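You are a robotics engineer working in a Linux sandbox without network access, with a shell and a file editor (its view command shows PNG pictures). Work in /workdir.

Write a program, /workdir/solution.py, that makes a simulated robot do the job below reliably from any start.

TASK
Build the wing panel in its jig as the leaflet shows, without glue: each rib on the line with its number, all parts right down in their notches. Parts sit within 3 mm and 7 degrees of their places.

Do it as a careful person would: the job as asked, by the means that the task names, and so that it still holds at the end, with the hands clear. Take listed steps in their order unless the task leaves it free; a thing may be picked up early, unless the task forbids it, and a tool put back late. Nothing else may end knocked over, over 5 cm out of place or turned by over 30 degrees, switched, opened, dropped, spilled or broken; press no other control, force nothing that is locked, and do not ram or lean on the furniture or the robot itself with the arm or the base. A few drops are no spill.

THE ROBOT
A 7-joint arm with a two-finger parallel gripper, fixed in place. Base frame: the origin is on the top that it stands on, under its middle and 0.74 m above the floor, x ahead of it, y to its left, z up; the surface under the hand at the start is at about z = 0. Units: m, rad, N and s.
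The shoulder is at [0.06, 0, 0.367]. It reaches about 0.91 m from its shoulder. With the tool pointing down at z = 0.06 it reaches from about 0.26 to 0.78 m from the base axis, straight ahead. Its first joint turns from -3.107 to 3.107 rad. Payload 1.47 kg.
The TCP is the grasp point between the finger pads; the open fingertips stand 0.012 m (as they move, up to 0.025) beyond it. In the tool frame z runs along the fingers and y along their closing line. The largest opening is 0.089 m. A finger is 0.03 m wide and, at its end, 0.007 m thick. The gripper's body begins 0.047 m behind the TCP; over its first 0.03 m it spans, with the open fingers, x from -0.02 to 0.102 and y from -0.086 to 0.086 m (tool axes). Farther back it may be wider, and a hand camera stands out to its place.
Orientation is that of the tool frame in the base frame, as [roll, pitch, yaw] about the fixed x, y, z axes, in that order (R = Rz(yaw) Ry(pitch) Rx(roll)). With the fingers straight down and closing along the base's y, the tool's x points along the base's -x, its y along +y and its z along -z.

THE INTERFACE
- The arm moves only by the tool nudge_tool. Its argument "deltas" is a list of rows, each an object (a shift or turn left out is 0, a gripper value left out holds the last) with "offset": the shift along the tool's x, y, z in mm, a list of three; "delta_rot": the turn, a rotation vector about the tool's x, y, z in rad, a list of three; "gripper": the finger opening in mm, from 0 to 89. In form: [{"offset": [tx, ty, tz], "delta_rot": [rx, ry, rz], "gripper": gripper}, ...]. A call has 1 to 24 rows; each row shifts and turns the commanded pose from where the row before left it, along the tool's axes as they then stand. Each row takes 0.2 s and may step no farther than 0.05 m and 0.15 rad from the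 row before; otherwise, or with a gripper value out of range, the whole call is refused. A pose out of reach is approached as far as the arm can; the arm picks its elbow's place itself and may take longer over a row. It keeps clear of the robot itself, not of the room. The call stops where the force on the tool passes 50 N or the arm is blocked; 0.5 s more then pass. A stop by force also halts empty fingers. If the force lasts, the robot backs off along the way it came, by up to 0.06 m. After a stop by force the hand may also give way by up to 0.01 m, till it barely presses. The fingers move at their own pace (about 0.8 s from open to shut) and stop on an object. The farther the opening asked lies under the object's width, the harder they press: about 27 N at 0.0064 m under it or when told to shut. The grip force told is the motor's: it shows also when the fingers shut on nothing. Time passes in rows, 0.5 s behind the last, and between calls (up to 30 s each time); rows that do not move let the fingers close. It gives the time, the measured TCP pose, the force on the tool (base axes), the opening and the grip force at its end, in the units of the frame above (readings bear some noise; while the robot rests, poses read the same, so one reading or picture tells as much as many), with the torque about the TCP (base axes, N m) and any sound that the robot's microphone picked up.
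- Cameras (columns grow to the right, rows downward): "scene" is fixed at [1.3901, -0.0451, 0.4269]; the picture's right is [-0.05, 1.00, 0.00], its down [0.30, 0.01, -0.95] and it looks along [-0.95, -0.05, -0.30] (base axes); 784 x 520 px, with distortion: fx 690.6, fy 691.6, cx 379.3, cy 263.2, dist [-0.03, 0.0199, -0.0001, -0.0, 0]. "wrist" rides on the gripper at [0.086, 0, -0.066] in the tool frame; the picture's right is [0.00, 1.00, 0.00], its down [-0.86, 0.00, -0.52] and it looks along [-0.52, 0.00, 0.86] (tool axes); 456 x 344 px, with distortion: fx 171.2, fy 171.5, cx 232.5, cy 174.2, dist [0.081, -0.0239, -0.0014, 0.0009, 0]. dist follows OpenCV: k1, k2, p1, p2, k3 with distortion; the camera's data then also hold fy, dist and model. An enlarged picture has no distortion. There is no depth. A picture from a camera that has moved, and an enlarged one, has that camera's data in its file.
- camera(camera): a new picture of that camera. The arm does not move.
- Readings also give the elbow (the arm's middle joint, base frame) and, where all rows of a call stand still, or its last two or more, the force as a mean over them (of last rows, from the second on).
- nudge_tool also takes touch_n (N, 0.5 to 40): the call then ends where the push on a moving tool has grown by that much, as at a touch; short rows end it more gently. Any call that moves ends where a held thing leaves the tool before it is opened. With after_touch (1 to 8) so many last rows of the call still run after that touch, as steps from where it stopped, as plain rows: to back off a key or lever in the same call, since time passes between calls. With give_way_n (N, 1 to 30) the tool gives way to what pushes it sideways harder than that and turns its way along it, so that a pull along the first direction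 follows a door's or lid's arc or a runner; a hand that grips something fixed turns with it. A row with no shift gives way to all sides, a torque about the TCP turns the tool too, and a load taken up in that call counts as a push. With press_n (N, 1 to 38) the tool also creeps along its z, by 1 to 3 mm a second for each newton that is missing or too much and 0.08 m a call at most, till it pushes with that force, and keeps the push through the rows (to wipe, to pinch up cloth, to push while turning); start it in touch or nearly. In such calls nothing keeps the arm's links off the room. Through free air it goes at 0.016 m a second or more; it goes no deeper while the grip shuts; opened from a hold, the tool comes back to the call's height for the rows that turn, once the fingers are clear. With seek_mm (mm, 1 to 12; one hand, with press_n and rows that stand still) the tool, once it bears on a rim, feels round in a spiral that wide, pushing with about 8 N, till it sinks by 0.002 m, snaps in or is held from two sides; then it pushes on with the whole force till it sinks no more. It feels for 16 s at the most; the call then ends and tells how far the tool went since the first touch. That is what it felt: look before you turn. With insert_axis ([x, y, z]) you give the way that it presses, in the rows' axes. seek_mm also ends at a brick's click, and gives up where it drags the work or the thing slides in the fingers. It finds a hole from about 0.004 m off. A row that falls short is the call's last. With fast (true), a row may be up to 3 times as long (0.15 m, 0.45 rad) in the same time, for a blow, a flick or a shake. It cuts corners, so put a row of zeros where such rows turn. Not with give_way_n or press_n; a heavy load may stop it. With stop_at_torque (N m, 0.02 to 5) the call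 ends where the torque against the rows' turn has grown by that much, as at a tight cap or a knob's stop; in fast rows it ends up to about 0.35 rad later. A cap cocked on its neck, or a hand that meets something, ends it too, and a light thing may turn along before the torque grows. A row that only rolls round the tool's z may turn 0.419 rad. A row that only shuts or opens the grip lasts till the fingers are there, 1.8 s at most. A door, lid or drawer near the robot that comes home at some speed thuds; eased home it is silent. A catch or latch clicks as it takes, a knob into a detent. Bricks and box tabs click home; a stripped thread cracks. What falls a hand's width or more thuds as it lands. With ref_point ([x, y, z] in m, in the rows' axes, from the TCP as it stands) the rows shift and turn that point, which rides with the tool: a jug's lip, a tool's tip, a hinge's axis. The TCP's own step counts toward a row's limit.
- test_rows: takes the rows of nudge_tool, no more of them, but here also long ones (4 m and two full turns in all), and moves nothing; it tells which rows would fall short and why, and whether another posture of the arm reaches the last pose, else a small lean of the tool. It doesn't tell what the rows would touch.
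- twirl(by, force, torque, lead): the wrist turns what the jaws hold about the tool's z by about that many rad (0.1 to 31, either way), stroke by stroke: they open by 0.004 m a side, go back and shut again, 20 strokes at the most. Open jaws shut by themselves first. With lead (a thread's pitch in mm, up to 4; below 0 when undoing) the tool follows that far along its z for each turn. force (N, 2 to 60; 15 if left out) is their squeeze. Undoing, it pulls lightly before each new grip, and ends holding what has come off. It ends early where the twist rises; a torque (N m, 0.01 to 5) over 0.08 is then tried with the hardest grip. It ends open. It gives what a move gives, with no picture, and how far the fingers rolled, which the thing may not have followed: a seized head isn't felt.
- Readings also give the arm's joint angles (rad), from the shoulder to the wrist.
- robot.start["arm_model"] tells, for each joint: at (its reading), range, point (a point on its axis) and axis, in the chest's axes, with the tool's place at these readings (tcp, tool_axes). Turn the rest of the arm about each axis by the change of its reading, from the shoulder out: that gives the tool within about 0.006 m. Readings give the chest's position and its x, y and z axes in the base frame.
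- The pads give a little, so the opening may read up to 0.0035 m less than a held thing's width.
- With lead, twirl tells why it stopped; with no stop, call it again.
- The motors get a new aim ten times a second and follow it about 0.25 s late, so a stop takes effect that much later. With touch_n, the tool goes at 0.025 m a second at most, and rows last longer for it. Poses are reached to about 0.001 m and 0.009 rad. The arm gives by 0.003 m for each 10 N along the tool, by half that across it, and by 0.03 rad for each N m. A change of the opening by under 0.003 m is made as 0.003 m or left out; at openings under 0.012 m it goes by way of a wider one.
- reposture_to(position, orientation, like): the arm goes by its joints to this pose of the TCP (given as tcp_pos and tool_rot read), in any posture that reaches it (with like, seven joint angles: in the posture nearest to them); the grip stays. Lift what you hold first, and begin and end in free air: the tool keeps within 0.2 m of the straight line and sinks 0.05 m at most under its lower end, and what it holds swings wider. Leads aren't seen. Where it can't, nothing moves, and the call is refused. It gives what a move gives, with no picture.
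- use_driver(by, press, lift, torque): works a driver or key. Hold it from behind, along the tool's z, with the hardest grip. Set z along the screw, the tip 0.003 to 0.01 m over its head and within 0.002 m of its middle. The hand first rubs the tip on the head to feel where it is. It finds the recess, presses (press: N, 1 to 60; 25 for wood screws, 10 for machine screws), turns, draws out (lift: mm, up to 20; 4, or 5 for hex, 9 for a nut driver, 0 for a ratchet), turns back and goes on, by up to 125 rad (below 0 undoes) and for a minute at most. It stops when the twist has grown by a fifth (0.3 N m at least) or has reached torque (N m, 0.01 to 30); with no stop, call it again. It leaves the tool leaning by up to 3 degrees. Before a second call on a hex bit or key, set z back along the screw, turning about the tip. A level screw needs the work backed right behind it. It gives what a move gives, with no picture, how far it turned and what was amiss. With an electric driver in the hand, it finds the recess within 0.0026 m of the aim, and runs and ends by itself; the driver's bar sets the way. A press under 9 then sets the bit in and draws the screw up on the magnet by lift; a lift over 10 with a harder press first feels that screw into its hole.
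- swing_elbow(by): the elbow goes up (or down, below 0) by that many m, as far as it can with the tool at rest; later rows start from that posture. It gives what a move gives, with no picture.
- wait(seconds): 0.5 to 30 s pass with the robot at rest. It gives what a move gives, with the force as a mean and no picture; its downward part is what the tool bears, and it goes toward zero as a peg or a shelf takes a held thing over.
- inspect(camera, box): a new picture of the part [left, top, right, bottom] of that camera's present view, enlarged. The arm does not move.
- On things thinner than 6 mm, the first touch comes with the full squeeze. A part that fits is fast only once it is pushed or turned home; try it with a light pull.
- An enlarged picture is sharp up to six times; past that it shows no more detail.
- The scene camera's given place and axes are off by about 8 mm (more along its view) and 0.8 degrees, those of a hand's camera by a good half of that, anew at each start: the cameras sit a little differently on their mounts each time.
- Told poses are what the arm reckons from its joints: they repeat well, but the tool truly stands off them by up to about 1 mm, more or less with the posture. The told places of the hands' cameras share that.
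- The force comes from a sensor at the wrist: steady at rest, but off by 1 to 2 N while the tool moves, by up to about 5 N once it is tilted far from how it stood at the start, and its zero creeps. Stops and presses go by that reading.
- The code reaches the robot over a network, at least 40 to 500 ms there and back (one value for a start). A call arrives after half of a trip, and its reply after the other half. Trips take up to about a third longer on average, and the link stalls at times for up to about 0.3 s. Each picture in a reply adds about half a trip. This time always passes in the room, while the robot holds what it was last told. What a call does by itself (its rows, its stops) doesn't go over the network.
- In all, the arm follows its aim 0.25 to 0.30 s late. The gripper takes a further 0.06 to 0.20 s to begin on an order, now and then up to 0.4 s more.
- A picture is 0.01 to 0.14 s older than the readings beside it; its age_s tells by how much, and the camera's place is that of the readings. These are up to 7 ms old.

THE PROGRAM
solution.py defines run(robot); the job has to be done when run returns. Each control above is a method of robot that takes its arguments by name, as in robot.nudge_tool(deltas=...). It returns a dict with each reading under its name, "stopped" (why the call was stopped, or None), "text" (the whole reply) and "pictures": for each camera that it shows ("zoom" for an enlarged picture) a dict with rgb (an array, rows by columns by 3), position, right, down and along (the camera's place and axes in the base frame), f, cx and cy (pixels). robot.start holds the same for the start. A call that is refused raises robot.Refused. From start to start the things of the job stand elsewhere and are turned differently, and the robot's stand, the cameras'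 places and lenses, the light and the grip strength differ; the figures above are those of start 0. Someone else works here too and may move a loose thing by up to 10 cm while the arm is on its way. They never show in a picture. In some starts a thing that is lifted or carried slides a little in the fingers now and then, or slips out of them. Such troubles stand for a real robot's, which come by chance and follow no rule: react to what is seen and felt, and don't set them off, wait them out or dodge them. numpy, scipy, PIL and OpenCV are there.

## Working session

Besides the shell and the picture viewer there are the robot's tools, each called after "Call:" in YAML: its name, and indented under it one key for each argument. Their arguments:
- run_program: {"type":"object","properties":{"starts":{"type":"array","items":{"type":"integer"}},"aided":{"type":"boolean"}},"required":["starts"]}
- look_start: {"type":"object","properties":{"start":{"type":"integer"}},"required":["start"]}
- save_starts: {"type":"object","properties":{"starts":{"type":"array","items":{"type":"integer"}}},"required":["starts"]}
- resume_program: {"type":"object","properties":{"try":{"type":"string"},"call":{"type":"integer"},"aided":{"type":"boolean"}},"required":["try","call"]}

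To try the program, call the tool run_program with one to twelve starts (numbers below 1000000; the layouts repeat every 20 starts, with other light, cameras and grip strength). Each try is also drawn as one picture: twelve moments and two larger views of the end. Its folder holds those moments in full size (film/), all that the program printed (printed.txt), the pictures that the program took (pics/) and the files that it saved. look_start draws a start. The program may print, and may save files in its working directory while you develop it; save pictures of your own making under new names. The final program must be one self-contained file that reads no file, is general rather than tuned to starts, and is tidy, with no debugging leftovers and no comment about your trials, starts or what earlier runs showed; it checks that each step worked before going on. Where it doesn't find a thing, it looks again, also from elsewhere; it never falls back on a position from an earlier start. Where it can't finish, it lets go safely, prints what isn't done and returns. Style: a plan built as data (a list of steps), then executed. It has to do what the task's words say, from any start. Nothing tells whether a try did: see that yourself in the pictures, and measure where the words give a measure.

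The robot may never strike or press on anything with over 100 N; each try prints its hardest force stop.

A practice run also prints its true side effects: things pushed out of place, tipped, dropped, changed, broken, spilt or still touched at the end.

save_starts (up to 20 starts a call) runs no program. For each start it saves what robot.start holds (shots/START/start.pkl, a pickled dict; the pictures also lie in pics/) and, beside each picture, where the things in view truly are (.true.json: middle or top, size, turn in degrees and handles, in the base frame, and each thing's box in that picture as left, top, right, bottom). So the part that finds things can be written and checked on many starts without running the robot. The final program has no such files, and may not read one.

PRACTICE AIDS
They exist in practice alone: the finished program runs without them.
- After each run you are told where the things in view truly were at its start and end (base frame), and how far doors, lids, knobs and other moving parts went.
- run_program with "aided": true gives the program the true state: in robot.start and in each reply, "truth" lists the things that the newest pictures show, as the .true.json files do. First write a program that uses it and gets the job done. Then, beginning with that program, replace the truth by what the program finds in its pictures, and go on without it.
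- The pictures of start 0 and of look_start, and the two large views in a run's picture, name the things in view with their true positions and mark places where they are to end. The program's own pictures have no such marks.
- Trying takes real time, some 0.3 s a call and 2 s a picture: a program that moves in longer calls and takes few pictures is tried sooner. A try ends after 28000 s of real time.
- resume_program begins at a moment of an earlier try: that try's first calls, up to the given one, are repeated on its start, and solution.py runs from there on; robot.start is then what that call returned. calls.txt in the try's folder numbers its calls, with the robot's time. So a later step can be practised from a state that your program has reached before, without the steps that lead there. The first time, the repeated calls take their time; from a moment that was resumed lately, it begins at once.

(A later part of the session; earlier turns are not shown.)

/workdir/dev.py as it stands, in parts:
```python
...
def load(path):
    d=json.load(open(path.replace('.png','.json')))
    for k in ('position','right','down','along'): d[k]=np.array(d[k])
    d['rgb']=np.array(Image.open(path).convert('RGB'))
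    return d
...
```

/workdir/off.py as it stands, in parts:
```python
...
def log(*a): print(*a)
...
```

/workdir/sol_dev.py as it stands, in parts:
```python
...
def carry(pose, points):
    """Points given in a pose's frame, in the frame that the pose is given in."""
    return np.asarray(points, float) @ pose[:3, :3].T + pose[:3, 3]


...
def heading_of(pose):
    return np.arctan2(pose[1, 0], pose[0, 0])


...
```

```bash
cd /workdir && cat src/g_build.py
```

```text
# ---------------------------------------------------------------- handling parts

SPARE = 14 * MM             # how much wider than a part the fingers open
HOVER = 0.04                # over a part or its seat
CARRYING_HEIGHT = 0.09      # of the TCP
ROLLING_PLACE = frame((0, 66 * MM, 0), (0, 0, SWEEP))      # on the plan, between the blocks
ROLLING_LEAN = 0.52
RIB_GRIP = -25 * MM         # behind the spar notches
TOLERANCE = 3 * MM
IN_HAND = [0.005, 0.5 * MM, 0.005, 0.005, 0.1, 0.005]      # how a held part may have slid


class Grasp:
    """A pose of the tool astride a part, which stands upright in the given axes.

    The pads meet it at a place along it, with the fingertips so far above its underside.
    """

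    def __init__(self, part, axes, above, place, way, pitch, lean):
        points = carry(inverse(axes) @ part.pose, part.shape.points)
        section = points[np.abs(points[:, 0] - place) < 15 * MM]
        low, high = section.min(0), section.max(0)
        self.width = round(high[1] - low[1], 4)
        turned = frame(turn=(lean, 0, 0)) @ pointing_down((0, 0, 0), way) @ frame(turn=(0, pitch, 0))
        pads = carry(turned, (0, 0, fingertip_depth(self.width) - 8 * MM))
        lowest = carry(turned, hand(self.width + SPARE).corners)[:, 2].min()
        middle = (place - pads[0], (low[1] + high[1]) / 2 - pads[1], low[2] + above - lowest)
        self.tool = axes @ frame(middle) @ turned
        upward = (axes @ frame(turn=(lean, 0, 0)))[:3, 2]
        self.hover = leaned_into_reach(frame(upward * HOVER) @ self.tool)
        self.depth = high[2] - low[2] - above


def twist(pose, way):
    """How far the hand's last joint is turned when the hand is lined up with the pose."""
    return abs(wrapped(heading_of(pose) + way - bearing_of(pose[:3, 3])))


def plainest_first(poses, best_place, places, pitches, leans):
    """All options (place, way, pitch, lean) for a grasp that serves at each of the poses."""
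    twists = {way: max(twist(pose, way) for pose in poses) for way in (0, np.pi)}

    def cost(option):
        place, way, pitch, lean = option
        return (60 * abs(place - best_place) + 0.3 * twists[way] + 5 * (twists[way] > 2.9)
                + abs(pitch) + 10 * abs(lean))

    return sorted(itertools.product(places, twists, pitches, leans), key=cost)


def squared_up(part, held):
    """The part's pose in the tool's frame once the pads lie flat on its sides."""
    pads = np.array([0, 0, fingertip_depth(part.width) - 8 * MM])
    side = held[:3, 1] * np.sign(held[1, 1])
    turned = frame(pads, np.cross(side, (0, 1, 0))) @ frame(-pads) @ held
    return frame((0, -carry(turned, part.middle)[1], 0)) @ turned


def levelled(part):
    """Level axes at a part, with x along it."""
    return frame(part.pose[:3, 3], (0, 0, heading_of(part.pose)))


def roll_of(part):
    """By how much a part is rolled about its length."""
    return np.arctan2(part.pose[2, 1], part.pose[2, 2])


def resting(part, pose, height):
    """The pose, raised or lowered until the part's lowest corner is at that height."""
    return raised(pose, height - carry(pose, part.shape.corners)[:, 2].min())


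def balance_point(part):
    """The place along a part of its centre of mass."""
    volumes = [ConvexHull(solid).volume for solid in part.shape.solids]
    return np.average([solid[:, 0].mean() for solid in part.shape.solids], weights=volumes)


class Builder:
    """Takes parts from where they lie and sets them into the jig."""

    def __init__(self, robot):
        self.arm = Arm(robot)
        self.parts = kit()
        self.bench = Bench(self.arm, self.parts)
        self.in_hand = None         # the part in the fingers,
        self.held = None            # its pose in the tool's frame,
        self.taken_from = None      # and its pose before it was taken
        self.bad_grasps = []
        self.built = 0              # how many of the parts have been seated so far

    def can_work_at(self, part, tool, width):
        """Whether the arm gets there, with the fingers, open or shut, clear of all but the part."""
        if not (in_reach(tool) and in_reach(raised(tool, HOVER))) or any(
                np.linalg.norm((tool - bad)[:3, 3]) < 7 * MM for bad in self.bad_grasps):
            return False
        bench, back = self.bench, inverse(tool)
        points = np.vstack([carry(back @ pose, shape.points)
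                            for shape, pose in bench.known(but=part) + [(BLOCKS, bench.jig)]])
        points = points[np.linalg.norm(points, axis=1) < 0.09]
        return not any(hand(opening).holds(points, 0.8 * MM).any()
                       for opening in (width, width + SPARE))

    def seating_grasp(self, part):
        """The plainest grasp that serves both for taking the part and for seating it, or None."""
        seat = self.bench.seat_of(part)
        if part.is_rib:
            above, options = 4 * MM, plainest_first(
                (part.pose, seat), RIB_GRIP, RIB_GRIP + np.arange(-10, 11) * 4 * MM,
                np.arange(-3, 4) * 0.15, np.arange(-14, 15) * 0.02)
        else:
            above, options = 2 * MM, plainest_first(
                (part.pose, seat), 0, np.arange(-40, 41) * 3 * MM, [0], [0])
        for option in options:
            grasp = Grasp(part, part.pose, above, *option)
            if self.can_work_at(part, grasp.tool, grasp.width):
                held = squared_up(part, inverse(grasp.tool) @ part.pose)
                if self.can_work_at(part, seat @ inverse(held), grasp.width):
                    log('  grasp', np.round(option, 3))
                    return grasp
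        return None

    def tipping_grasp(self, part):
        """A grasp on the edges of a rib that lies flat, at its balance point, or None."""
        if not part.is_rib or abs(part.pose[2, 1]) < 0.995:
            return None
        axes = levelled(part)
        way = 0 if part.pose[:3, 2] @ axes[:3, 1] > 0 else np.pi
        grasp = Grasp(part, axes, 0, balance_point(part), way, 0, 0)
        usable = twist(axes, way) < 2.9 and self.can_work_at(part, grasp.tool, grasp.width)
        return grasp if usable else None

    def rolling_grasp(self, part):
        """A shallow grasp on an edge strip that does not lie on its underside, or None."""
        if part.is_rib or part.is_spar or abs(roll_of(part)) < 0.7:
            return None
        axes = part.pose @ frame(turn=(-roll_of(part), 0, 0))
        places = np.arange(-10, 11) * 4 * MM
        for option in plainest_first((axes, self.rolling_pose(part, 0)), 0, places, [0], [0]):
            grasp = Grasp(part, axes, 5.5 * MM, *option)
            if self.can_work_at(part, grasp.tool, grasp.width):
                return grasp
        return None

    def rolling_pose(self, part, lean):
        """A pose on the plan for such a strip, in which a lean to the front brings its top up."""
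        jig, roll = self.bench.jig, roll_of(part)
        pose = (jig @ ROLLING_PLACE @ frame(turn=(lean, 0, 0)) @ frame(turn=(0, 0, np.pi * (roll > 0)))
                @ frame(turn=(roll, 0, 0)) @ frame(-part.middle))
        return resting(part, pose, jig[2, 3])

    def any_grasp(self, part):
        """The plainest grasp from above on a part that may lie in any way, or None."""
        axes = levelled(part)
        places = np.arange(part.low[0] + 8 * MM, part.high[0] - 8 * MM, 5 * MM) * np.hypot(*part.pose[:2, 0])
        options = plainest_first([axes], balance_point(part), places, np.arange(-3, 4) * 0.15,
                                 np.arange(-5, 6) * 0.04)
        for above in np.array([0, 2, 5, 10]) * MM:
            for option in options:
                grasp = Grasp(part, axes, above - abs(option[3]) * 0.04, *option)
                if grasp.depth > 2 * MM and self.can_work_at(part, grasp.tool, grasp.width):
                    log('  any grasp', above, np.round(option, 3))
                    return grasp
        return None

    def approach(self, part, grasp):
        """Brings the open fingers over the part, and makes sure that it is still there."""
        arm = self.arm
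        arm.travel(grasp.hover, CARRYING_HEIGHT, opening=grasp.width + SPARE)
        shot = arm.shoot(arm.wrist, room_round(part, part.pose))
        seen, edges = fit([shot], [part.shape], part.pose, [3 * MM] * 3 + [0.003, 0.003, 0.02],
                          (3, 1.5, 1), self.bench.known(but=part))
        log('  hover', round(agreement(edges), 2), np.round(step_between(part.pose, seen) / MM, 1))
        if agreement(edges) < 0.6 or apart(part, seen, part.pose) > 3 * MM:
            raise Trouble(f'the {part.name} is no longer where it was')

    def take(self, part, grasp, fallen=False):
        """Takes the part up. Beside a fallen part the fingers feel their way down to whatever
        it lies on."""
        arm = self.arm
        self.approach(part, grasp)
        if fallen:
            arm.go(raised(grasp.tool, grasp.depth + 8 * MM))
            astride = arm.press_down(raised(grasp.tool, MM), 3) < grasp.depth - 2.5 * MM
            arm.follow([raised(arm.aim, MM)])
        else:
            astride = arm.follow([grasp.tool], touch_n=8)
        if not astride:
            self.bad_grasps.append(grasp.tool)
            raise Trouble(f'the fingers met something on their way to the {part.name}')
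        arm.grip(0)
        log('  shut', arm.opening, np.round(step_between(grasp.tool, arm.at) / MM, 1), arm.force)
        self.in_hand, self.held, self.taken_from = part, inverse(arm.at) @ part.pose, part.pose
        part.home = part.pose if part.home is None else part.home
        part.pose, part.done = None, False
        if not self.holds() or (not fallen and abs(arm.opening - part.width) > 3 * MM):
            self.bad_grasps.append(grasp.tool)
            self.let_go(self.taken_from)
            raise Trouble(f'the fingers did not close on the {part.name}')
        if not fallen:
            self.held = squared_up(part, self.held)
        if not arm.follow([grasp.hover], stride=0.008):
            raise Trouble(arm.stopped)

    def holds(self):
        return self.in_hand is not None and self.arm.opening > 1.5 * MM

    def carry_to(self, tool):
        """Carries what is held to a pose of the tool; a long strip is turned in the open."""
        arm, part = self.arm, self.in_hand
        if not part.is_rib and abs(wrapped(heading_of(tool) - heading_of(arm.aim))) > 0.5:
            open_space = (*carry(self.bench.jig, (0, -0.1, 0))[:2], CARRYING_HEIGHT)
            for turned in (arm.aim, tool):
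                arm.travel(pointing_down(open_space, heading_of(turned)), CARRYING_HEIGHT)
        arm.travel(tool, CARRYING_HEIGHT)
        if not self.holds():
            raise Trouble(f'the {part.name} has slipped out of the fingers')

    def lower(self, pose, firm):
        """Lowers the held part to the pose, pressing no harder than firm; tells if it got there."""
        put = pose @ inverse(self.held)
        self.arm.go(raised(put, HOVER))
        return self.arm.press_down(put, firm) < 3 * MM

    def let_go(self, pose=None):
        """Opens the fingers and draws them up from the part, which should be at the pose."""
        arm, part = self.arm, self.in_hand
        arm.grip(arm.opening + SPARE)
        part.pose, part.left_at, self.in_hand = pose, arm.at[:3, 3], None
        arm.go(arm.lifted_to(arm.aim[2, 3] + HOVER))

    def lay_down(self, pose):
        self.carry_to(raised(pose @ inverse(self.held), HOVER))
        self.lower(pose, 4)
        self.let_go(pose)

    def look_in_hand(self, doubt):
        """Takes the cameras' word for how the part is held, if it has slid by more than the doubt."""
        arm, bench, part = self.arm, self.bench, self.in_hand
        shots = [arm.shoot(arm.wrist, carry(arm.at, box((0, 0.11), (-0.02, 0.02), (0.005,)))),
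                 *bench.from_afar(room_round(part, arm.at @ self.held, 0.03))]
        best, seen = 0.45, self.held
        for tilt, slide in itertools.product((0, -0.12, 0.12, -0.3, 0.3), (0, 6, 12, 18)):
            guess = arm.at @ frame((0, 0, slide * MM), (0, tilt, 0)) @ self.held
            for reaches in ((1.5, 1, 1), (3, 1.5, 1, 1), (6, 4, 2.5, 1.5, 1, 1)):
                pose, edges = fit(shots, [part.shape], guess, IN_HAND, reaches, bench.known())
                merit = agreement(edges, inner=1) - 0.002 * slide - 0.1 * abs(tilt)
                if merit > best:
                    best, seen = merit, squared_up(part, inverse(arm.at) @ pose)
            if best > 0.7:
                break
        log('  in hand', round(best, 2), tilt, slide, np.round(step_between(self.held, seen) / MM, 1))
        if apart(part, seen, self.held) > doubt:
            self.held = seen

    def seat(self, part, grasp):
        """Takes the part to its seat, presses it lightly home and lets go."""
        seat = self.bench.seat_of(part)
        self.take(part, grasp)
        for doubt in (2 * MM, 0, 0):
            self.carry_to(raised(seat @ inverse(self.held), HOVER))
            self.look_in_hand(doubt)
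            if self.lower(seat, 13):
                self.let_go(seat)
                return
            log('  JAM')
        self.lay_down(self.taken_from)
        self.look_over()
        raise Trouble(f'the {part.name} met something on its way down')

    def fetch(self, part, grasp):
        """Lays a part that lies awkwardly on the bare bench, or a strip back where it came from."""
        if part.is_rib or part.home is None:
            spot = self.bench.clear_spot(part) @ frame((-part.middle[0], 0, 0))
        else:
            spot = part.home
        pose = resting(part, spot @ inverse(levelled(part)) @ part.pose, spot[2, 3])
        self.take(part, grasp, fallen=True)
        self.lay_down(pose)

    def roll_over(self, part, grasp):
        """Rolls an edge strip by a quarter turn. It is leaned onto one corner on the plan; the
        fingers open a little, and the upper one pushes it on over that corner."""
        arm, onward = self.arm, -(self.bench.jig @ ROLLING_PLACE)[:3, 1]
        level, leaned = (self.rolling_pose(part, lean) for lean in (0, ROLLING_LEAN))
        self.take(part, grasp, fallen=True)
        self.carry_to(raised(level @ inverse(self.held), HOVER))
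        self.lower(leaned, 3)
        arm.grip(arm.opening + 3.2 * MM)
        arm.follow([frame((far * onward + (0, 0, high)) * MM) @ arm.aim
                    for far, high in ((2, 0), (22, 6), (30, 16))], stride=0.004)
        self.let_go()

    def stand_up(self, part, grasp):
        """Stands a flat rib up. Held by its edges with the hand turned just past level, it tips
        onto the lower pad as the fingers open, and they then close on its faces."""
        arm, spot = self.arm, self.bench.clear_spot(part)
        self.take(part, grasp, fallen=True)
        self.carry_to(pointing_down(TIPPING_PLACE, 0))
        for angle in np.radians(np.arange(101, 110, 2)):
            arm.go(pointing_down(TIPPING_PLACE, 0) @ frame(turn=(angle, 0, 0)))
            arm.grip(arm.opening + 4 * MM)
            arm.grip(0)
            log('  tipped', np.degrees(angle), arm.opening)
            if arm.opening < 8 * MM:
                break
        put = pointing_down(spot[:3, 3] + (0, 0, fingertip_depth(part.width)), heading_of(spot))
        arm.go(pointing_down(TIPPING_PLACE, 0), raised(put, HOVER), raised(put, 0.015))
        arm.press_down(put, 3)
        arm.follow([raised(arm.aim, MM)])
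        arm.grip(arm.opening + 8 * MM)      # it drops the last bit, and is set straight again
        arm.grip(0)
        self.let_go()

    def is_seated(self, part):
        seat = self.bench.seat_of(part)
        if part.is_spar and part.pose[:3, 0] @ seat[:3, 0] < 0:
            part.pose = part.pose @ frame(turn=(0, 0, np.pi))
        log('  misfit', round(apart(part, part.pose, seat) / MM, 1))
        return apart(part, part.pose, seat) < TOLERANCE

    def install(self, part):
        """Looks at the part and brings it a step nearer to its seat, until it sits there."""
        log(part.name)
        for _ in range(6):
            self.bench.locate(part)
            part.done = self.is_seated(part)
            if part.done:
                self.built = max(self.built, self.parts.index(part) + 1)
                self.bad_grasps.clear()
                return
            log('  roll', round(np.degrees(roll_of(part))), np.round(carry(inverse(self.bench.jig) @ part.pose, part.middle) / MM))
            self.uncover(part)
            if part.pose[2, 2] > 0.94 and (grasp := self.seating_grasp(part)):
                self.seat(part, grasp)
            elif grasp := self.tipping_grasp(part):
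                self.stand_up(part, grasp)
            elif grasp := self.rolling_grasp(part):
                self.roll_over(part, grasp)
            elif grasp := self.any_grasp(part):
                self.fetch(part, grasp)
            else:
                self.make_room(part)
        raise Trouble(f'the {part.name} does not come to sit right')

    def take_back(self, part):
        """Takes a seated part back to where it first lay."""
        self.bench.locate(part)
        if not (grasp := self.seating_grasp(part)):
            raise Trouble(f'the fingers cannot get at the {part.name}')
        self.take(part, grasp)
        self.lay_down(part.home)

    def uncover(self, part):
        """Takes off the parts that were built over this one."""
        for later in self.parts[:self.parts.index(part):-1]:
            if later.done and not (later.is_rib and part.is_rib):
                self.take_back(later)

    def make_room(self, part):
        """Takes out the seated rib that stands closest beside a part that cannot be grasped."""
        def gap(other):
            return np.abs(carry(inverse(other.pose) @ part.pose, part.shape.points)[:, 1]).min()

        ribs = [other for other in self.parts if other.is_rib and other.done]
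        if not ribs or min(map(gap, ribs)) > 0.02:
            raise Trouble(f'the fingers cannot get at the {part.name}')
        self.take_back(min(ribs, key=gap))

    def look_over(self):
        """Checks that the parts that have been seated still sit right, and seats them again if not."""
        bench, shots = self.bench, []
        for line in (-0.02, 0.07):
            shots += bench.close_ups(carry(bench.jig, [(-0.165, line, 0.01), (0.165, line, 0.01)]), 0.055)
        shots += bench.from_afar(carry(bench.jig, RIM.corners))
        for part in self.parts:
            if part.done:
                pose, edges = fit(shots, [part.shape], part.pose, LOOSE, (3, 1.5, 1, 1), bench.known(but=part))
                log('  over', part.name, round(agreement(edges), 2), round(agreement(edges, 1), 2), round(apart(part, pose, bench.seat_of(part)) / MM, 1))
                part.done = agreement(edges) > 0.5 and apart(part, pose, bench.seat_of(part)) < TOLERANCE + MM
        for part in self.parts[:self.built]:
            if not part.done:
                self.install(part)

    def clear_hand(self):
        """Puts back what is still held, or else sets it down where it is; lifts the hand clear."""
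        arm = self.arm
        if self.holds():
            with contextlib.suppress(Trouble):
                self.lay_down(self.taken_from)
        with contextlib.suppress(Trouble):
            if self.holds():
                arm.follow([raised(arm.aim, 0.03 - arm.aim[2, 3])], stride=0.005, touch_n=4)
                self.let_go()
            if self.in_hand:
                self.in_hand.left_at, self.in_hand = arm.at[:3, 3], None
            arm.go(arm.lifted_to(LOOKING_HEIGHT))


# ---------------------------------------------------------------- the plan

TRIES = 5


def make_plan(builder):
    """The steps of the job, as pairs of a name and an action."""
    return [('find the jig', builder.bench.find_jig),
            ('measure the jig', builder.bench.measure_jig),
            *((f'seat the {part.name}', functools.partial(builder.install, part))
              for part in builder.parts),
            ('look the panel over', builder.look_over)]


def carry_out(builder, name, action):
    """Tries a step a few times, and tells whether it is done."""
    for _ in range(TRIES):
        try:
            action()
            return True
        except Trouble as trouble:
            log('TROUBLE', trouble)
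            print(f'Trying to {name}: {trouble}.')
            builder.clear_hand()
    return False


def execute(builder, plan):
    while plan and carry_out(builder, *plan[0]):
        plan.pop(0)
    builder.clear_hand()
    if plan:
        print('Not done:', '; '.join(name for name, _ in plan) + '.')
    else:
        print('The wing panel is built.')


def run(robot):
    builder = Builder(robot)
    execute(builder, make_plan(builder))
```

```bash
cd /workdir && cat src/b_vision.py src/d_cal.py src/e_find.py
```

```text
# ---------------------------------------------------------------- pictures

class Camera:
    """One of the robot's cameras, with what has been learnt about it."""

    def __init__(self, name, picture):
        self.name = name
        self.lens = picture
        self.mount = np.eye(4)      # from its told pose to its true one
        self.gains = np.ones(3)     # make the plan's paper grey

    def box_round(self, told, points):
        """The part of the view that holds these points, from that told pose."""
        local = carry(inverse(told @ self.mount), points)
        ahead = local[:, :2] / np.maximum(local[:, 2:], 0.01)
        square = np.minimum(np.sum(ahead ** 2, 1, keepdims=True), 3)
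        k1, k2 = self.lens.get('dist', (0, 0))[:2]
        pixels = (ahead * (1 + k1 * square + k2 * square ** 2) * self.lens['f']
                  + (self.lens['cx'], self.lens['cy']))
        size = np.array(self.lens['rgb'].shape[1::-1])
        low, high = np.clip(pixels.min(0), 0, size), np.clip(pixels.max(0), 0, size)
        half = size * np.clip(np.max((high - low) / size), 1 / 6, 1) / 2
        middle = np.clip((low + high) / 2, half, size - half)
        return [int(round(value)) for value in (*(middle - half), *(middle + half))]


def told_pose(picture):
    pose = frame(picture['position'])
    axes = np.column_stack([picture[name] for name in ('right', 'down', 'along')])
    pose[:3, :3] = Rotation.from_matrix(axes).as_matrix()
    return pose


def likeness(rgb, colour):
    """How much each white-balanced pixel looks like wood, red or blue, from 0 to 1."""
    red, green, blue = np.moveaxis(rgb / (rgb.sum(-1, keepdims=True) + 20), -1, 0)
    if colour == 'wood':
        value = (np.minimum(red - blue, 2.5 * (green - blue) - 0.3 * (red - green)) - 0.025) / 0.06
    elif colour == 'red':
        value = (red - green - np.abs(green - blue) * 1.5 - 0.05) / 0.1
    else:
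        value = (blue - red - 0.012) / 0.05
    return np.clip(value, 0, 1)


class Shot:
    """An undistorted picture, with the gripper as it stood then."""

    def __init__(self, camera, picture, tool, opening):
        self.camera = camera
        self.told = told_pose(picture)
        self.f = picture['f']
        self.centre = np.array([picture['cx'], picture['cy']])
        self.raw = np.asarray(picture['rgb'], np.float32)
        self.size = np.array(self.raw.shape[1::-1])
        self.gripper = (hand(opening), tool)

    @property
    def pose(self):
        return self.told @ self.camera.mount

    @property
    def rgb(self):
        return self.raw * self.camera.gains.astype(np.float32)

    def project(self, points):
        """Pixels of the points, and their depths."""
        local = carry(inverse(self.pose), points)
        depth = np.maximum(local[..., 2], 1e-3)
        return local[..., :2] / depth[..., None] * self.f + self.centre, depth

    def on_level(self, pixels, height):
        """Where the rays of these pixels meet the level at that height."""
        rays = np.c_[(pixels - self.centre) / self.f, np.ones(len(pixels))] @ self.pose[:3, :3].T
        return self.pose[:3, 3] + rays * ((height - self.pose[2, 3]) / rays[:, 2:])

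    def grid(self, height, pitch):
        """Points on the level at that height, round the middle of the picture."""
        x, y = self.on_level(self.size[None] / 2, height)[0, :2]
        offsets = np.arange(-0.35, 0.35, pitch)
        return np.dstack(np.broadcast_arrays(x + offsets, y + offsets[:, None], height))

    def within(self, pixels, margin=0):
        return np.all((pixels >= margin) & (pixels <= self.size - 1 - margin), axis=-1)

    def mask(self, shape, pose):
        """The pixels that the shape covers."""
        mask = np.zeros(self.size[::-1], np.uint8)
        for corners in shape.solids:
            pixels = np.clip(self.project(carry(pose, corners))[0], -20000, 20000)
            outline = cv2.convexHull((pixels * 16).round().astype(np.int32))
            cv2.fillConvexPoly(mask, outline, 1, shift=4)
        return mask > 0


def sample(image, pixels):
    return cv2.remap(image, pixels.astype(np.float32), None, cv2.INTER_LINEAR)


class Edges:
    """Where a shot shows the edges of a shape that is thought to be at a pose.

    Each edge point that is found gives a plane through the camera in which
    that point of the shape has to lie.
    """

    def __init__(self, shot, shape, pose, reach, others=()):
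        self.shot = shot
        eye = carry(inverse(pose), shot.pose[:3, 3])
        sight = unit(eye - shape.points)
        facing = np.einsum('nfi,ni->nf', shape.normals, sight)
        outline = facing.prod(1) <= 0
        crease = (facing.min(1) > 0.15) & (np.prod(shape.normals, 1).sum(1) < 0.5)
        fine = reach <= 1.5 * MM and shape.colour == 'wood'
        pixels, depth = shot.project(carry(pose, shape.points))
        chosen = np.flatnonzero((outline | (crease & fine)) & shot.within(pixels, 4)
                                & (np.abs(np.sum(sight * shape.tangents, 1)) < 0.94))
        outward = unit(shape.normals[chosen].sum(1))
        beside = carry(pose, shape.points[chosen] + 0.1 * MM * outward)
        beyond = beside - 0.15 * sight[chosen] @ pose[:3, :3].T
        hidden, backed = np.zeros((2, len(chosen)), bool)
        for other, place in [(shape, pose), shot.gripper, *others]:
            back = inverse(place)
            hidden |= other.cuts(carry(back, beside), carry(back, shot.pose[None, :3, 3]))
            if other.colour == shape.colour:
                backed |= other.cuts(carry(back, beside), carry(back, beyond))
        clear = outline[chosen] & ~backed
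        keep = ~hidden & (clear | fine)
        chosen, clear, outward = chosen[keep], clear[keep], outward[keep]

        points, pixels = shape.points[chosen], pixels[chosen]
        along = unit(shot.project(carry(pose, points + MM * shape.tangents[chosen]))[0] - pixels)
        across = along[:, ::-1] * (1, -1)
        out = shot.project(carry(pose, points + 0.1 * MM * outward))[0] - pixels
        across *= np.where(np.sum(out * across, 1) < 0, -1, 1)[:, None]
        pixel_size = depth[chosen] / shot.f
        shift, found = self.trace(shape.colour, pixels, along, across, clear,
                                  reach / pixel_size + 1)

        met = found & (np.abs(shift) < 0.3 * MM / pixel_size + 0.8)
        self.expected = np.array([clear.sum(), (~clear).sum()])
        self.met = np.array([met[clear].sum(), met[~clear].sum()])
        seen = (pixels + shift[:, None] * across - shot.centre) / shot.f
        self.planes = unit(np.c_[across, -np.sum(across * seen, 1)])[found]
        self.points = points[found]
        self.noise = 0.15 * MM + 0.4 * pixel_size[found] + 0.2 * reach
        self.worth = min(1, 12 / max(found.sum(), 1))      # neighbouring points err alike

    def trace(self, colour, pixels, along, across, clear, reach):
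        """Searches across each edge; gives the shift in pixels and whether it was found."""
        if not len(pixels):
            return np.zeros(0), np.zeros(0, bool)
        span = int(min(reach.max(), 60)) + 4
        shifts = np.arange(-span, span + 1)
        tracks = pixels[:, None] + shifts[:, None] * across[:, None]
        rgb = self.shot.rgb
        colours = np.mean([sample(rgb, tracks + side * along[:, None]) for side in (-1, 0, 1)], 0)
        slope = np.linalg.norm(ndimage.gaussian_filter1d(colours, 0.7, axis=1, order=1), axis=2)
        contrast = slope / (np.linalg.norm(colours, axis=2) + 40)
        like = likeness(colours, colour)
        inside = np.maximum(np.roll(like, 1, 1), np.roll(like, 2, 1))
        outside = np.minimum(np.roll(like, -2, 1), np.roll(like, -3, 1))
        peak = (slope >= np.roll(slope, 1, 1)) & (slope > np.roll(slope, -1, 1))
        merit = np.where(clear[:, None], (inside - outside > 0.4) * np.sqrt(contrast),
                         (inside > 0.5) * (contrast > 0.03) * contrast)
        merit *= peak * (np.abs(shifts) <= np.minimum(reach, span - 4)[:, None])
        merit *= self.shot.within(tracks, 3) * np.exp(-(shifts / reach[:, None]) ** 2)
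        rows, best = np.arange(len(pixels)), merit.argmax(1)
        before, top, after = (slope[rows, (best + i) % len(shifts)] for i in (-1, 0, 1))
        fraction = (after - before) / np.maximum(2 * (2 * top - before - after), 1e-6)
        return shifts[best] + np.clip(fraction, -0.5, 0.5), merit[rows, best] > 0


def adjust(pose, prior, spread, edges, camera=None, rounds=4):
    """The pose that best explains the edges, given a prior pose and its spread.

    With a camera, its mount is improved as well. Every shot may be off by a
    little on its own, as the arm's told pose is.
    """
    shots = list(dict.fromkeys(found.shot for found in edges))
    slack = np.zeros((len(shots), 6))
    mount_spread = np.array([0.015] * 6 if camera else [1e-7] * 6)
    stiffness = np.r_[spread, mount_spread, ([0.3 * MM] * 3 + [0.001] * 3) * len(shots)] ** -2.0
    for remaining in range(rounds, 0, -1):
        mount = step_between(np.eye(4), camera.mount) if camera else np.zeros(6)
        matrix = np.diag(stiffness)
        pull = -stiffness * np.r_[-step_between(pose, prior), mount, slack.ravel()]
        for found in edges:
            index = shots.index(found.shot)
            to_camera = inverse(stepped(found.shot.pose, slack[index])) @ pose
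            seen = carry(to_camera, found.points)
            misses = np.sum(seen * found.planes, 1)
            normals = found.planes @ to_camera[:3, :3]
            by_camera = -np.c_[found.planes, np.cross(seen, found.planes)]
            slopes = np.c_[normals, np.cross(found.points, normals),
                           by_camera * (found.shot.camera is camera), by_camera]
            weights = found.worth / (found.noise ** 2 + (misses / max(remaining - 3, 1) ** 2) ** 2)
            columns = np.r_[:12, 12 + 6 * index:18 + 6 * index]
            matrix[np.ix_(columns, columns)] += slopes.T @ (slopes * weights[:, None])
            pull[columns] -= slopes.T @ (misses * weights)
        change = np.linalg.solve(matrix, pull)
        pose = stepped(pose, change[:6])
        slack += change[12:].reshape(-1, 6)
        if camera:
            camera.mount = stepped(camera.mount, change[6:12])
    return pose


def fit(shots, shapes, pose, spread, reaches, others=()):
    """Moves shapes that share a pose onto their edges in the shots, from coarse to fine."""
    prior = pose
    for reach in reaches:
        edges = [Edges(shot, shape, pose, reach * MM, others) for shot in shots for shape in shapes]
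        pose = adjust(pose, prior, spread, edges)
    return pose, [Edges(shot, shape, pose, MM, others) for shot in shots for shape in shapes]


def agreement(edges, inner=0.0):
    """The share of the outline that was seen where it should be; edges against the shape's
    own colour count by the given weight."""
    met, expected = (sum(getattr(found, name) @ (1, inner) for found in edges)
                     for name in ('met', 'expected'))
    return met / max(expected, 20)


def best_shift(shot, shape, pose, reach):
    """The pose shifted across the view to where the shape's colour matches best."""
    depth = shot.project(pose[:3, 3])[1]
    span = int(reach * shot.f / depth)
    drawn = cv2.GaussianBlur(shot.mask(shape, pose).astype(np.float32), (0, 0), span / 15)
    like = np.pad(likeness(shot.rgb, shape.colour), span)
    shift = np.array(cv2.minMaxLoc(cv2.matchTemplate(like, drawn, cv2.TM_CCORR))[3]) - span
    return frame(shot.pose[:3, :2] @ shift * depth / shot.f) @ pose


def spot_jig(shot):
    """The jig's rough pose from the pattern of its red blocks, or None."""
    red = (likeness(shot.rgb, 'red') > 0.5).astype(np.uint8)
    _, _, stats, middles = cv2.connectedComponentsWithStats(red)
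    area = stats[1:, cv2.CC_STAT_AREA] * (shot.pose[2, 3] / shot.f / MM) ** 2
    spots = shot.on_level(middles[1:][(area > 12) & (area < 400)][:80], PLAN_HEIGHT + 4 * MM)
    spots = spots[:, 0] + 1j * spots[:, 1]
    blocks = np.array([complex(*corners.mean(0)[:2]) for corners in BLOCKS.solids])
    most, pose = 10, None
    for a, b in itertools.combinations(blocks, 2):
        if abs(b - a) < 0.24:
            continue
        turns = (spots[None] - spots[:, None]) / (b - a)
        for i, j in np.argwhere(np.abs(np.abs(turns) - 1) < 0.07):
            places = spots[i] + (blocks - a) * turns[i, j]
            misses = np.abs(places[:, None] - spots).min(1)
            votes = np.sum(np.clip(1.5 - misses / (5 * MM), 0, 1))
            if votes > most:
                origin = spots[i] - a * turns[i, j]
                most = votes
                pose = frame((origin.real, origin.imag, PLAN_HEIGHT), (0, 0, np.angle(turns[i, j])))
    return pose


# ---------------------------------------------------------------- calibration

JIG_MARKS = (BLOCKS, LINES)


def balance_white(shot, jig):
    """Sets the camera's gains so that the plan's paper is grey."""
    grid = box(np.linspace(-150, 150, 30), np.linspace(-30, 90, 12), (0,))
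    pixels = shot.project(carry(jig, np.array(grid) * MM))[0]
    paper = np.median(sample(shot.raw, pixels[None, shot.within(pixels)])[0], axis=0)
    shot.camera.gains = paper.mean() / paper


def calibrate(shots, jig, jig_spread):
    """Finds the mount of the shots' camera from the marks on the jig; gives the jig's pose
    and how well its blocks agree with the shots."""
    camera, prior, edges = shots[0].camera, jig, []
    for shot in shots:
        seen = best_shift(shot, BLOCKS, jig, 0.035)
        seen = fit([shot], [BLOCKS], seen, [0.01] * 3 + [0.015] * 3, (7, 5, 3))[0]
        edges += fit([shot], JIG_MARKS, seen, [0.005] * 3 + [0.01] * 3, (3, 2, 1))[1]
        jig = adjust(jig, prior, jig_spread, edges, camera, rounds=10)
    for reach in (2, 1, 1):
        edges = [Edges(shot, shape, jig, reach * MM) for shot in shots for shape in JIG_MARKS]
        jig = adjust(jig, prior, jig_spread, edges, camera)
    return jig, agreement(edges[::2])


# ---------------------------------------------------------------- finding parts

LOOSE = np.array([0.01, 0.01, 0.01, 0.05, 0.05, 0.1])     # spread of a pose that is barely known
STRIP_LEVEL = 0.018


def unexplained(shot, known):
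    """The shot's likeness to wood, less a half; zero where known things are in the picture."""
    covered = np.any([shot.mask(*thing) for thing in (shot.gripper, *known)], axis=0)
    return np.where(covered, 0, likeness(shot.rgb, 'wood') - 0.5)


def strips(shot, known):
    """The two ends of each straight strip of wood that the known things do not explain."""
    wood = ndimage.binary_opening(unexplained(shot, known) > 0, np.ones((2, 2)))
    level = shot.grid(STRIP_LEVEL, MM)
    wood = sample(wood.astype(np.float32), shot.project(level)[0]) > 0.5
    patches, count = ndimage.label(cv2.dilate(wood.astype(np.uint8), np.ones((11, 11))))
    headings = np.radians(np.arange(0, 180, 0.5))
    sideways = np.array([-np.sin(headings), np.cos(headings), 0 * headings])
    found = []
    for patch in range(1, count + 1):
        points = level[wood & (patches == patch)]
        for _ in range(12):
            if not 200 < len(points) < 40000:
                break
            points_mean = points.mean(0)
            bins = ((points[::3] - points_mean) @ sideways / MM + 1000).astype(int)
            votes = ndimage.gaussian_filter1d(
                np.array([np.bincount(column, minlength=2000) for column in bins.T], float), 4)
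            turn, offset = np.unravel_index(votes.argmax(), votes.shape)
            aside = np.abs((points - points_mean) @ sideways[:, turn] - (offset - 999.5) * MM)
            band, points = points[aside < 13 * MM], points[aside > 15 * MM]
            axis = np.cross(sideways[:, turn], (0, 0, 1))
            band = band[np.argsort(band @ axis)]
            run = max(np.split(band, np.flatnonzero(np.diff(band @ axis) > 22 * MM) + 1), key=len)
            ends = run.mean(0) + np.outer((run[[0, -1]] - run.mean(0)) @ axis, axis)
            if np.linalg.norm(ends[1] - ends[0]) > 0.07:
                found.append(ends)
    return found


def wholly_seen(shot, ends):
    """Whether the shot shows a little more than the strip at both of its ends."""
    beyond = ends + 6 * MM * unit(ends - ends[::-1])
    pixels = shot.project(beyond)[0]
    return (shot.within(pixels).all()
            and not sample(shot.mask(*shot.gripper).astype(np.float32), pixels[None]).any())


def still_there(shot, part):
    """Whether the shot shows wood where the part was last seen."""
    mask = shot.mask(part.shape, part.pose) & ~shot.mask(*shot.gripper)
    return likeness(shot.rgb, 'wood')[mask].sum() > 0.5 * max(mask.sum(), 100)


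def guesses(shot, ends, parts):
    """For each way in which one of the parts could lie along the strip: the part, and poses
    at several heights that all look like the strip in the shot."""
    span = ends[1] - ends[0]
    pixel = shot.project(ends.mean(0)[None])[0]
    for part in parts:
        if abs(part.length - np.linalg.norm(span)) > 0.12 * part.length:
            continue
        rolls = np.radians([0, 90, 180, 270] + [115, 140, 165, 195] * (not part.is_rib))
        for turn, roll in [(0, 0)] if part.is_spar else itertools.product((0, np.pi), rolls):
            turned = (frame(turn=(0, 0, np.arctan2(span[1], span[0]) + turn))
                      @ frame(turn=(roll, 0, 0)) @ frame(-part.middle))
            half_height = carry(turned, part.shape.corners)[:, 2].max()
            yield part, [frame(shot.on_level(pixel, floor + half_height)[0]) @ turned
                         for floor in np.arange(0, 0.043, 0.006)]


def best_match(shots, options, known):
    """Fits the likeliest options (part, poses) to the shots; gives the best part, its pose
    and how well it agrees."""
    evidence = [unexplained(shot, known) for shot in shots]

    def wood_covered(option):
        return sum(wood[shot.mask(option[0].shape, option[1])].sum()
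                   for shot, wood in zip(shots, evidence))

    def likeliest(part, poses):
        return max(((part, pose) for pose in poses), key=wood_covered)

    likely = [likeliest(part, poses) for part, poses in options]
    likely = [likeliest(part, [pose @ frame((shift * MM, 0, 0)) for shift in range(-18, 19, 3)])
              for part, pose in likely]
    fitted = []
    for part, pose in sorted(likely, key=wood_covered)[-16:]:
        pose, edges = fit(shots, [part.shape], pose, LOOSE, (6, 4, 2.5, 1.5, 1), known)
        fitted.append((part, pose, agreement(edges), agreement(edges, inner=1)))
    most = max([1, *map(wood_covered, fitted)])

    def merit(option):
        return wood_covered(option) / most + option[3] + 0.02 * option[1][2, 2]

    log('      ', *(f'| {o[0].name} {wood_covered(o):.0f} {np.round(o[2:], 2)} {np.round(o[1][2, :3], 2)} {np.degrees(heading_of(o[1])):.0f}' for o in sorted(fitted, key=merit)[::-1][:3]))
    return max(fitted, key=merit, default=(None, None, 0))[:3]


def one_of_each(parts):
    return list({id(part.shape): part for part in reversed(parts)}.values())


def upright_if_square(part, pose):
    """A spar is the same on each of its four sides: takes the lowest as its underside."""
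    if not part.is_spar:
        return pose
    rolls = (pose @ frame(part.middle, (roll, 0, 0)) @ frame(-part.middle)
             for roll in np.arange(4) * np.pi / 2)
    return max(rolls, key=lambda rolled: rolled[2, 2])
```

```bash
cd /workdir && cat src/dev_log.py src/dev_drop.py mkdrop.sh tmp/pre.py ed.py t14.py v.py; ls runs | tail -30; cat mkres.py
```

```text
# ---- development only
import pickle, time
_SHOTS=[];_TRUTH={};_ELB=[];_TEXT=[];_ROBOT=[None];_N=[0]
def log(*a):
    _TEXT.append('[%d] '%_N[0]+' '.join(str(x) for x in a))
_shoot=Arm.shoot
def shoot(self,camera,points=None):
    s=_shoot(self,camera,points)
    _SHOTS.append((_N[0],camera.name,dict(position=s.told[:3,3],right=s.told[:3,0],down=s.told[:3,1],along=s.told[:3,2],f=s.f,cx=s.centre[0],cy=s.centre[1]),self.at,self.opening))
    return s
Arm.shoot=shoot
class _Robot:
    def __init__(s,r): s.r=r;s.start=r.start;s.Refused=r.Refused
    def __getattr__(s,n):
        def call(**k):
            _N[0]+=1
            rep=getattr(s.r,n)(**k)
            if rep.get('truth'): _TRUTH[_N[0]]=rep['truth']
            extra=[l for l in str(rep.get('text','')).split('\n') if 'sound' in l.lower() or 'hear' in l.lower()]
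            if 'elbow' in rep: _ELB.append((_N[0],*rep['tcp_pos'],*rep['elbow'],*rep['joint angles'],*rep['wrist_force'],rep['opening'],rep['time_s']))
            if rep.get('stopped') or extra: log('    ~',n,rep.get('stopped'),extra)
            return rep
        return call
_run=run
_B=[]
_init=Builder.__init__
def _new(self,robot): _init(self,robot);_B.append(self)
Builder.__init__=_new
_FIRST={}
_install=Builder.install
def _inst(self,part):
    try: return _install(self,part)
    finally:
        for p in self.parts:
            if p.pose is not None and not p.done: _FIRST.setdefault(p.name,p.pose)
Builder.install=_inst
def run(robot):
    np.set_printoptions(suppress=True,linewidth=200)
    try: _run(_Robot(robot))
    except Exception as e:
        import traceback;log(traceback.format_exc());print('EXC',repr(e))
    finally:
        b=_B[0]
        open('log.txt','w').write('\n'.join(_TEXT)+'\n')
        pickle.dump(dict(first={p.name:_FIRST.get(p.name) for p in b.parts},truth=_TRUTH,shots=_SHOTS,elb=_ELB,jig=b.bench.jig,cams={c.name:(c.mount,c.gains,{k:v for k,v in c.lens.items()}) for c in (b.arm.wrist,b.arm.scene)},parts={p.name:p.pose for p in b.parts}),open('log.pkl','wb'))


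# ---- development only: drops parts on purpose
_DROP=dict(left=None,done=set(),rng=None)
_follow=Arm.follow
def follow(self,poses,opening=None,stride=0.045,**o):
    if _DROP['left'] is None or not _B[0].holds(): return _follow(self,poses,opening,stride,**o)
    at=self.aim
    for i,p in enumerate(poses):
        d=np.linalg.norm((p-at)[:3,3])
        if d>_DROP['left']:
            mid=stepped(at,step_between(at,p)*_DROP['left']/d);_DROP['left']=None
            _follow(self,list(poses[:i])+[mid],opening,stride,**o)
            _follow(self,[p],self.opening+.009,stride);self.grip(0)
            log('DROPPED at',np.round(mid[:3,3],3));self.stopped='dropped on purpose';return False
        _DROP['left']-=d;at=p
    return _follow(self,poses,opening,stride,**o)
Arm.follow=follow
_seat=Builder.seat
def seat(self,part,grasp):
    if _DROP['rng'] is None: _DROP['rng']=np.random.default_rng(int(abs(self.bench.jig[0,3])*1e7))
    if part.name not in _DROP['done'] and WHICH(part) and _DROP['rng'].random()<SHARE:
        far=np.linalg.norm((self.bench.seat_of(part)-part.pose)[:3,3])
        _DROP['left']=_DROP['rng'].uniform(0.015,far+0.05) if _DROP['rng'].random()<.6 else _DROP['rng'].uniform(.015,.12)
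    _DROP['done'].add(part.name)
    try: _seat(self,part,grasp)
    finally: _DROP['left']=None
Builder.seat=seat
cd /workdir; sh mk.sh; echo "WHICH=lambda p: $1; SHARE=$2" >> solution.py; cat src/dev_drop.py >> solution.py; python3 -c "import solution"
import __main__
_roll_of=roll_of
def _roll(b,p,k):
    global roll_of
    b.bench.locate(p);r=_roll_of(p);log('POSE',p.name,round(np.degrees(r)),np.round(carry(inverse(b.bench.jig)@p.pose,p.middle)/MM))
    f=r
    while (f>0)!=k or abs(f)<0.7: f+=2*np.pi*(1 if k else -1)
    roll_of=lambda part:f
    try: b.roll_over(p,b.rolling_grasp(p))
    finally: roll_of=_roll_of
def _run(robot):
    b=Builder(robot);b.bench.find_jig();b.bench.measure_jig()
    plan=make_plan(b)
    def rolls(p,k,n):
        for i in range(n): _roll(b,p,k)
    K=bool(b.bench.jig[0,3]>0.46);N=3
    execute(b,[('r',lambda:rolls(b.parts[0],K,N))]+plan[2:4]+[('r',lambda:rolls(b.parts[2],K,N))]+plan[4:5])
TRIES=2
def sub(f,a,b):
    f='/workdir/src/'+f if '/' not in f else f
    s=open(f).read(); assert s.count(a)==1,(f,a,s.count(a)); open(f,'w').write(s.replace(a,b))
def between(f,a,b,new):
    f='/workdir/src/'+f
    s=open(f).read(); i=s.index(a); j=s.index(b,i+1); open(f,'w').write(s[:i]+new+s[j:])
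from off import *
for d in sorted(glob.glob('runs/%s*'%sys.argv[1])):
    L=pickle.load(open(d+'/log.pkl','rb'));E=np.array(L['elb']);n=open(d+'/calls.txt').read().count('reposture')
    print(d[5:],'j3',E[5:,9].min().round(2),E[5:,9].max().round(2),'rep',n,'elbow v max',carry(inverse(L['jig']),E[5:,4:7])[:,1].max().round(2),'tcp v max',carry(inverse(L['jig']),E[5:,1:4])[:,1].max().round(3))
"""v.py run call... : sheet of the shots taken at these calls"""
from off import *
L,S=load_run('runs/'+sys.argv[1])
ks=[k for k in S if int(sys.argv[2])<=k<=int(sys.argv[3])]
ims=[]
for k in ks:
    im=S[k].raw.astype(np.uint8).copy();sc=float(sys.argv[5]) if len(sys.argv)>5 else 1
    im=cv2.resize(im,None,fx=sc*456/im.shape[1],fy=sc*456/im.shape[1],interpolation=cv2.INTER_AREA);cv2.putText(im,str(k),(3,15),0,.5,(255,0,255),1);ims.append(im)
sheet(ims,'tmp/a.png',int(sys.argv[4]) if len(sys.argv)>4 else 3);print(ks)
013_start6
013_start8
013_start9
014_start9
015_start9
016_start1
017_start11
017_start12
017_start13
017_start15
018_start16
018_start17
018_start18
018_start19
018_start20
018_start21
018_start22
018_start23
018_start24
018_start25
018_start26
018_start27
019_start0
020_start0
020_start7
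021_start0
021_start2
021_start7
022_start2
022_start7
"""mkres.py rundir first_part [count] [extra code file]: a dev solution.py that goes on from a logged state"""
import sys,pickle,base64,os,numpy as np
os.system('sh mk.sh')
from solution import *
L=pickle.load(open(sys.argv[1]+'/log.pkl','rb'))
first=int(sys.argv[2]);count=int(sys.argv[3]) if len(sys.argv)>3 else 12
k,n,p,tool,o=[s for s in L['shots'] if s[1]=='wrist'][-1]
cams={n:(m,g,{k:(v.shape if k=='rgb' else v) for k,v in lens.items()}) for n,(m,g,lens) in L['cams'].items()}
parts=L.get('first',L['parts'])
st=dict(jig=L['jig'],cams=cams,parts=parts,wot=inverse(tool)@told_pose(p))
extra=open(sys.argv[4]).read() if len(sys.argv)>4 else 'def prelude(b): pass\n'
open('solution.py','a').write(f'''
import base64
LOOK=1
_ST=pickle.loads(base64.b64decode({base64.b64encode(pickle.dumps(st))!r}))
{extra}
def _run(robot):
    lens={{n:dict(c[2],rgb=np.zeros(c[2]['rgb'],np.uint8)) for n,c in _ST['cams'].items()}}
    robot.start=dict(robot.wait(seconds=0.5),pictures=lens)
    b=Builder(robot);a=b.arm;a.wrist_on_tool=_ST['wot']
    for c in (a.wrist,a.scene): c.mount,c.gains=_ST['cams'][c.name][:2]
    b.bench.jig=_ST['jig'];b.bench.scene_usable=True
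    for i,p in enumerate(b.parts):
        p.pose=_ST['parts'][p.name] if i>={first} else b.bench.seat_of(p);p.done=i<{first}
    b.built={first}
    prelude(b)
    plan=make_plan(b);execute(b,plan[2+{first}:2+min(12,{first+count})]+plan[-1:]*LOOK)
''')
```

```bash
cd /workdir && cat off.py | head -40; cat > t15.py <<'E'
from off import *
rows=[]
for d in sorted(glob.glob('runs/018*')):
    L=pickle.load(open(d+'/log.pkl','rb'));E=np.array(L['elb'])
    print(d, np.round(L['jig'][:2,3],3), round(np.degrees(heading_of(L['jig']))), np.round(carry(L['jig'],(0,-0.06,0))[:2],3), np.round(carry(L['jig'],(0,-0.17,0))[:2],3))
    rows.append(E)
E=np.vstack(rows)
r=np.hypot(E[:,1]-0.06,E[:,2]);z=E[:,3]
for r0 in (0.3,0.35,0.4,0.45,0.5,0.55,0.6):
    m=(abs(r-r0)<0.02)&(z>0.14)&(z<0.24)
    if m.sum(): print(r0,m.sum(),np.round(np.median(E[m,7:14],0),2),np.round(np.median(z[m]),2))
E
python3 t15.py; python3 t14.py 02
```

```text
import pickle,json,glob,time,importlib,sys,os
os.system('cat src/a_geom.py src/b_vision.py src/c_arm.py '+' '.join(sorted(glob.glob('src/[d-z]_*.py')))+' > sol_dev.py')
from sol_dev import *
from PIL import Image
def load_log(d):
    L,pics=pickle.load(open(d+'/log.pkl','rb'))
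    cams={n:Camera(n,pics[n]) for n in ('wrist','scene')}
    S={}
    for tag,n,p,tool,o in L: S.setdefault(tag,[]).append(Shot(cams[n],p,tool,o))
    return cams,S
def truth(n):
    d=json.load(open(f'shots/{n%20}/pics/000_scene.true.json'));return d if isinstance(d,list) else d['things']
def draw(shot,items=(),edges=(),k=2):
    im=cv2.resize(np.clip(shot.raw,0,255).astype(np.uint8),None,fx=k,fy=k,interpolation=cv2.INTER_CUBIC)
    for shape,pose in items:
        for q in shot.project(carry(pose,shape.points))[0]:
            if shot.within(q): cv2.circle(im,tuple(int(v) for v in (q+.5)*k),0,(0,255,255),-1)
    for e,pose in edges:
        if e.shot is not shot: continue
        X=carry(inverse(shot.pose)@pose,e.points);m=np.sum(X*e.planes,1);Y=X-m[:,None]*e.planes
        for q,mm in zip(Y[:,:2]/Y[:,2:]*shot.f+shot.centre,m):
            cv2.circle(im,tuple(int(v) for v in (q+.5)*k),1,(0,255,0) if abs(mm)<.0005 else (255,0,255),-1)
    return im
def sheet(ims,out,cols=3):
    h=max(i.shape[0] for i in ims);w=max(i.shape[1] for i in ims)
    M=np.zeros((h*((len(ims)+cols-1)//cols),w*cols,3),np.uint8)
    for k,i in enumerate(ims): M[k//cols*h:k//cols*h+i.shape[0],k%cols*w:k%cols*w+i.shape[1]]=i if i.ndim==3 else i[...,None]
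    Image.fromarray(M).save(out)
def load_run(d):
    L=pickle.load(open(d+'/log.pkl','rb'));cams={}
    for n,(m,g,lens) in L['cams'].items():
        cams[n]=Camera(n,lens);cams[n].mount=m;cams[n].gains=g
    S={}
    for (k,n,p,tool,o),f in zip(L['shots'],sorted(glob.glob(d+'/pics/*_zoom.png'),key=lambda f:int(os.path.basename(f).split('_')[0]))):
        if os.path.exists(f): S[k]=Shot(cams[n],dict(p,rgb=np.array(Image.open(f).convert('RGB'))),tool,o)
    return L,S
def log(*a): print(*a)
import sol_dev; sol_dev.log=log
runs/018_start16 [ 0.411 -0.176] 135 [ 0.453 -0.134] [ 0.531 -0.056]
runs/018_start17 [ 0.48  -0.177] 135 [ 0.522 -0.134] [ 0.599 -0.056]
runs/018_start18 [ 0.481 -0.177] 135 [ 0.524 -0.134] [ 0.601 -0.056]
runs/018_start19 [ 0.447 -0.141] 135 [ 0.489 -0.099] [ 0.567 -0.021]
runs/018_start20 [ 0.445 -0.141] 135 [ 0.488 -0.099] [ 0.566 -0.021]
runs/018_start21 [ 0.446 -0.142] 135 [ 0.488 -0.1  ] [ 0.566 -0.022]
runs/018_start22 [ 0.41  -0.177] 135 [ 0.452 -0.135] [ 0.53  -0.057]
runs/018_start23 [ 0.481 -0.175] 135 [ 0.524 -0.133] [ 0.602 -0.055]
runs/018_start24 [ 0.482 -0.177] 135 [ 0.525 -0.134] [ 0.603 -0.057]
runs/018_start25 [ 0.445 -0.142] 135 [ 0.488 -0.099] [ 0.565 -0.021]
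runs/018_start26 [ 0.411 -0.178] 135 [ 0.454 -0.135] [ 0.531 -0.057]
runs/018_start27 [ 0.48  -0.177] 135 [ 0.523 -0.135] [ 0.601 -0.057]
0.3 39 [-0.42 -0.24  0.13  2.84  0.05  0.53 -1.18] 0.16
0.35 45 [-0.56 -0.09  0.12  2.7   0.    0.53 -1.27] 0.16
0.4 171 [-0.52  0.07  0.07  2.49 -0.    0.56 -1.2 ] 0.16
0.45 173 [-0.45  0.19  0.07  2.31 -0.02  0.62 -1.08] 0.16
0.5 126 [-0.46  0.31  0.17  2.14 -0.05  0.7  -1.03] 0.16
0.55 52 [-0.4   0.47  0.08  1.94 -0.04  0.75 -1.24] 0.16
0.6 32 [-0.62  0.64  0.06  1.64 -0.04  0.86 -1.33] 0.16
020_start0 j3 -1.72 0.61 rep 1 elbow v max 0.34 tcp v max 0.115
020_start7 j3 -2.24 0.49 rep 1 elbow v max 0.29 tcp v max 0.117
021_start0 j3 -1.71 0.5 rep 15 elbow v max 0.25 tcp v max 0.167
021_start2 j3 -3.08 0.39 rep 16 elbow v max 0.26 tcp v max 0.133
021_start7 j3 -0.74 0.54 rep 17 elbow v max 0.26 tcp v max 0.167
022_start2 j3 -2.19 0.39 rep 17 elbow v max 0.26 tcp v max 0.167
022_start7 j3 -0.67 0.53 rep 11 elbow v max 0.26 tcp v max 0.167
```

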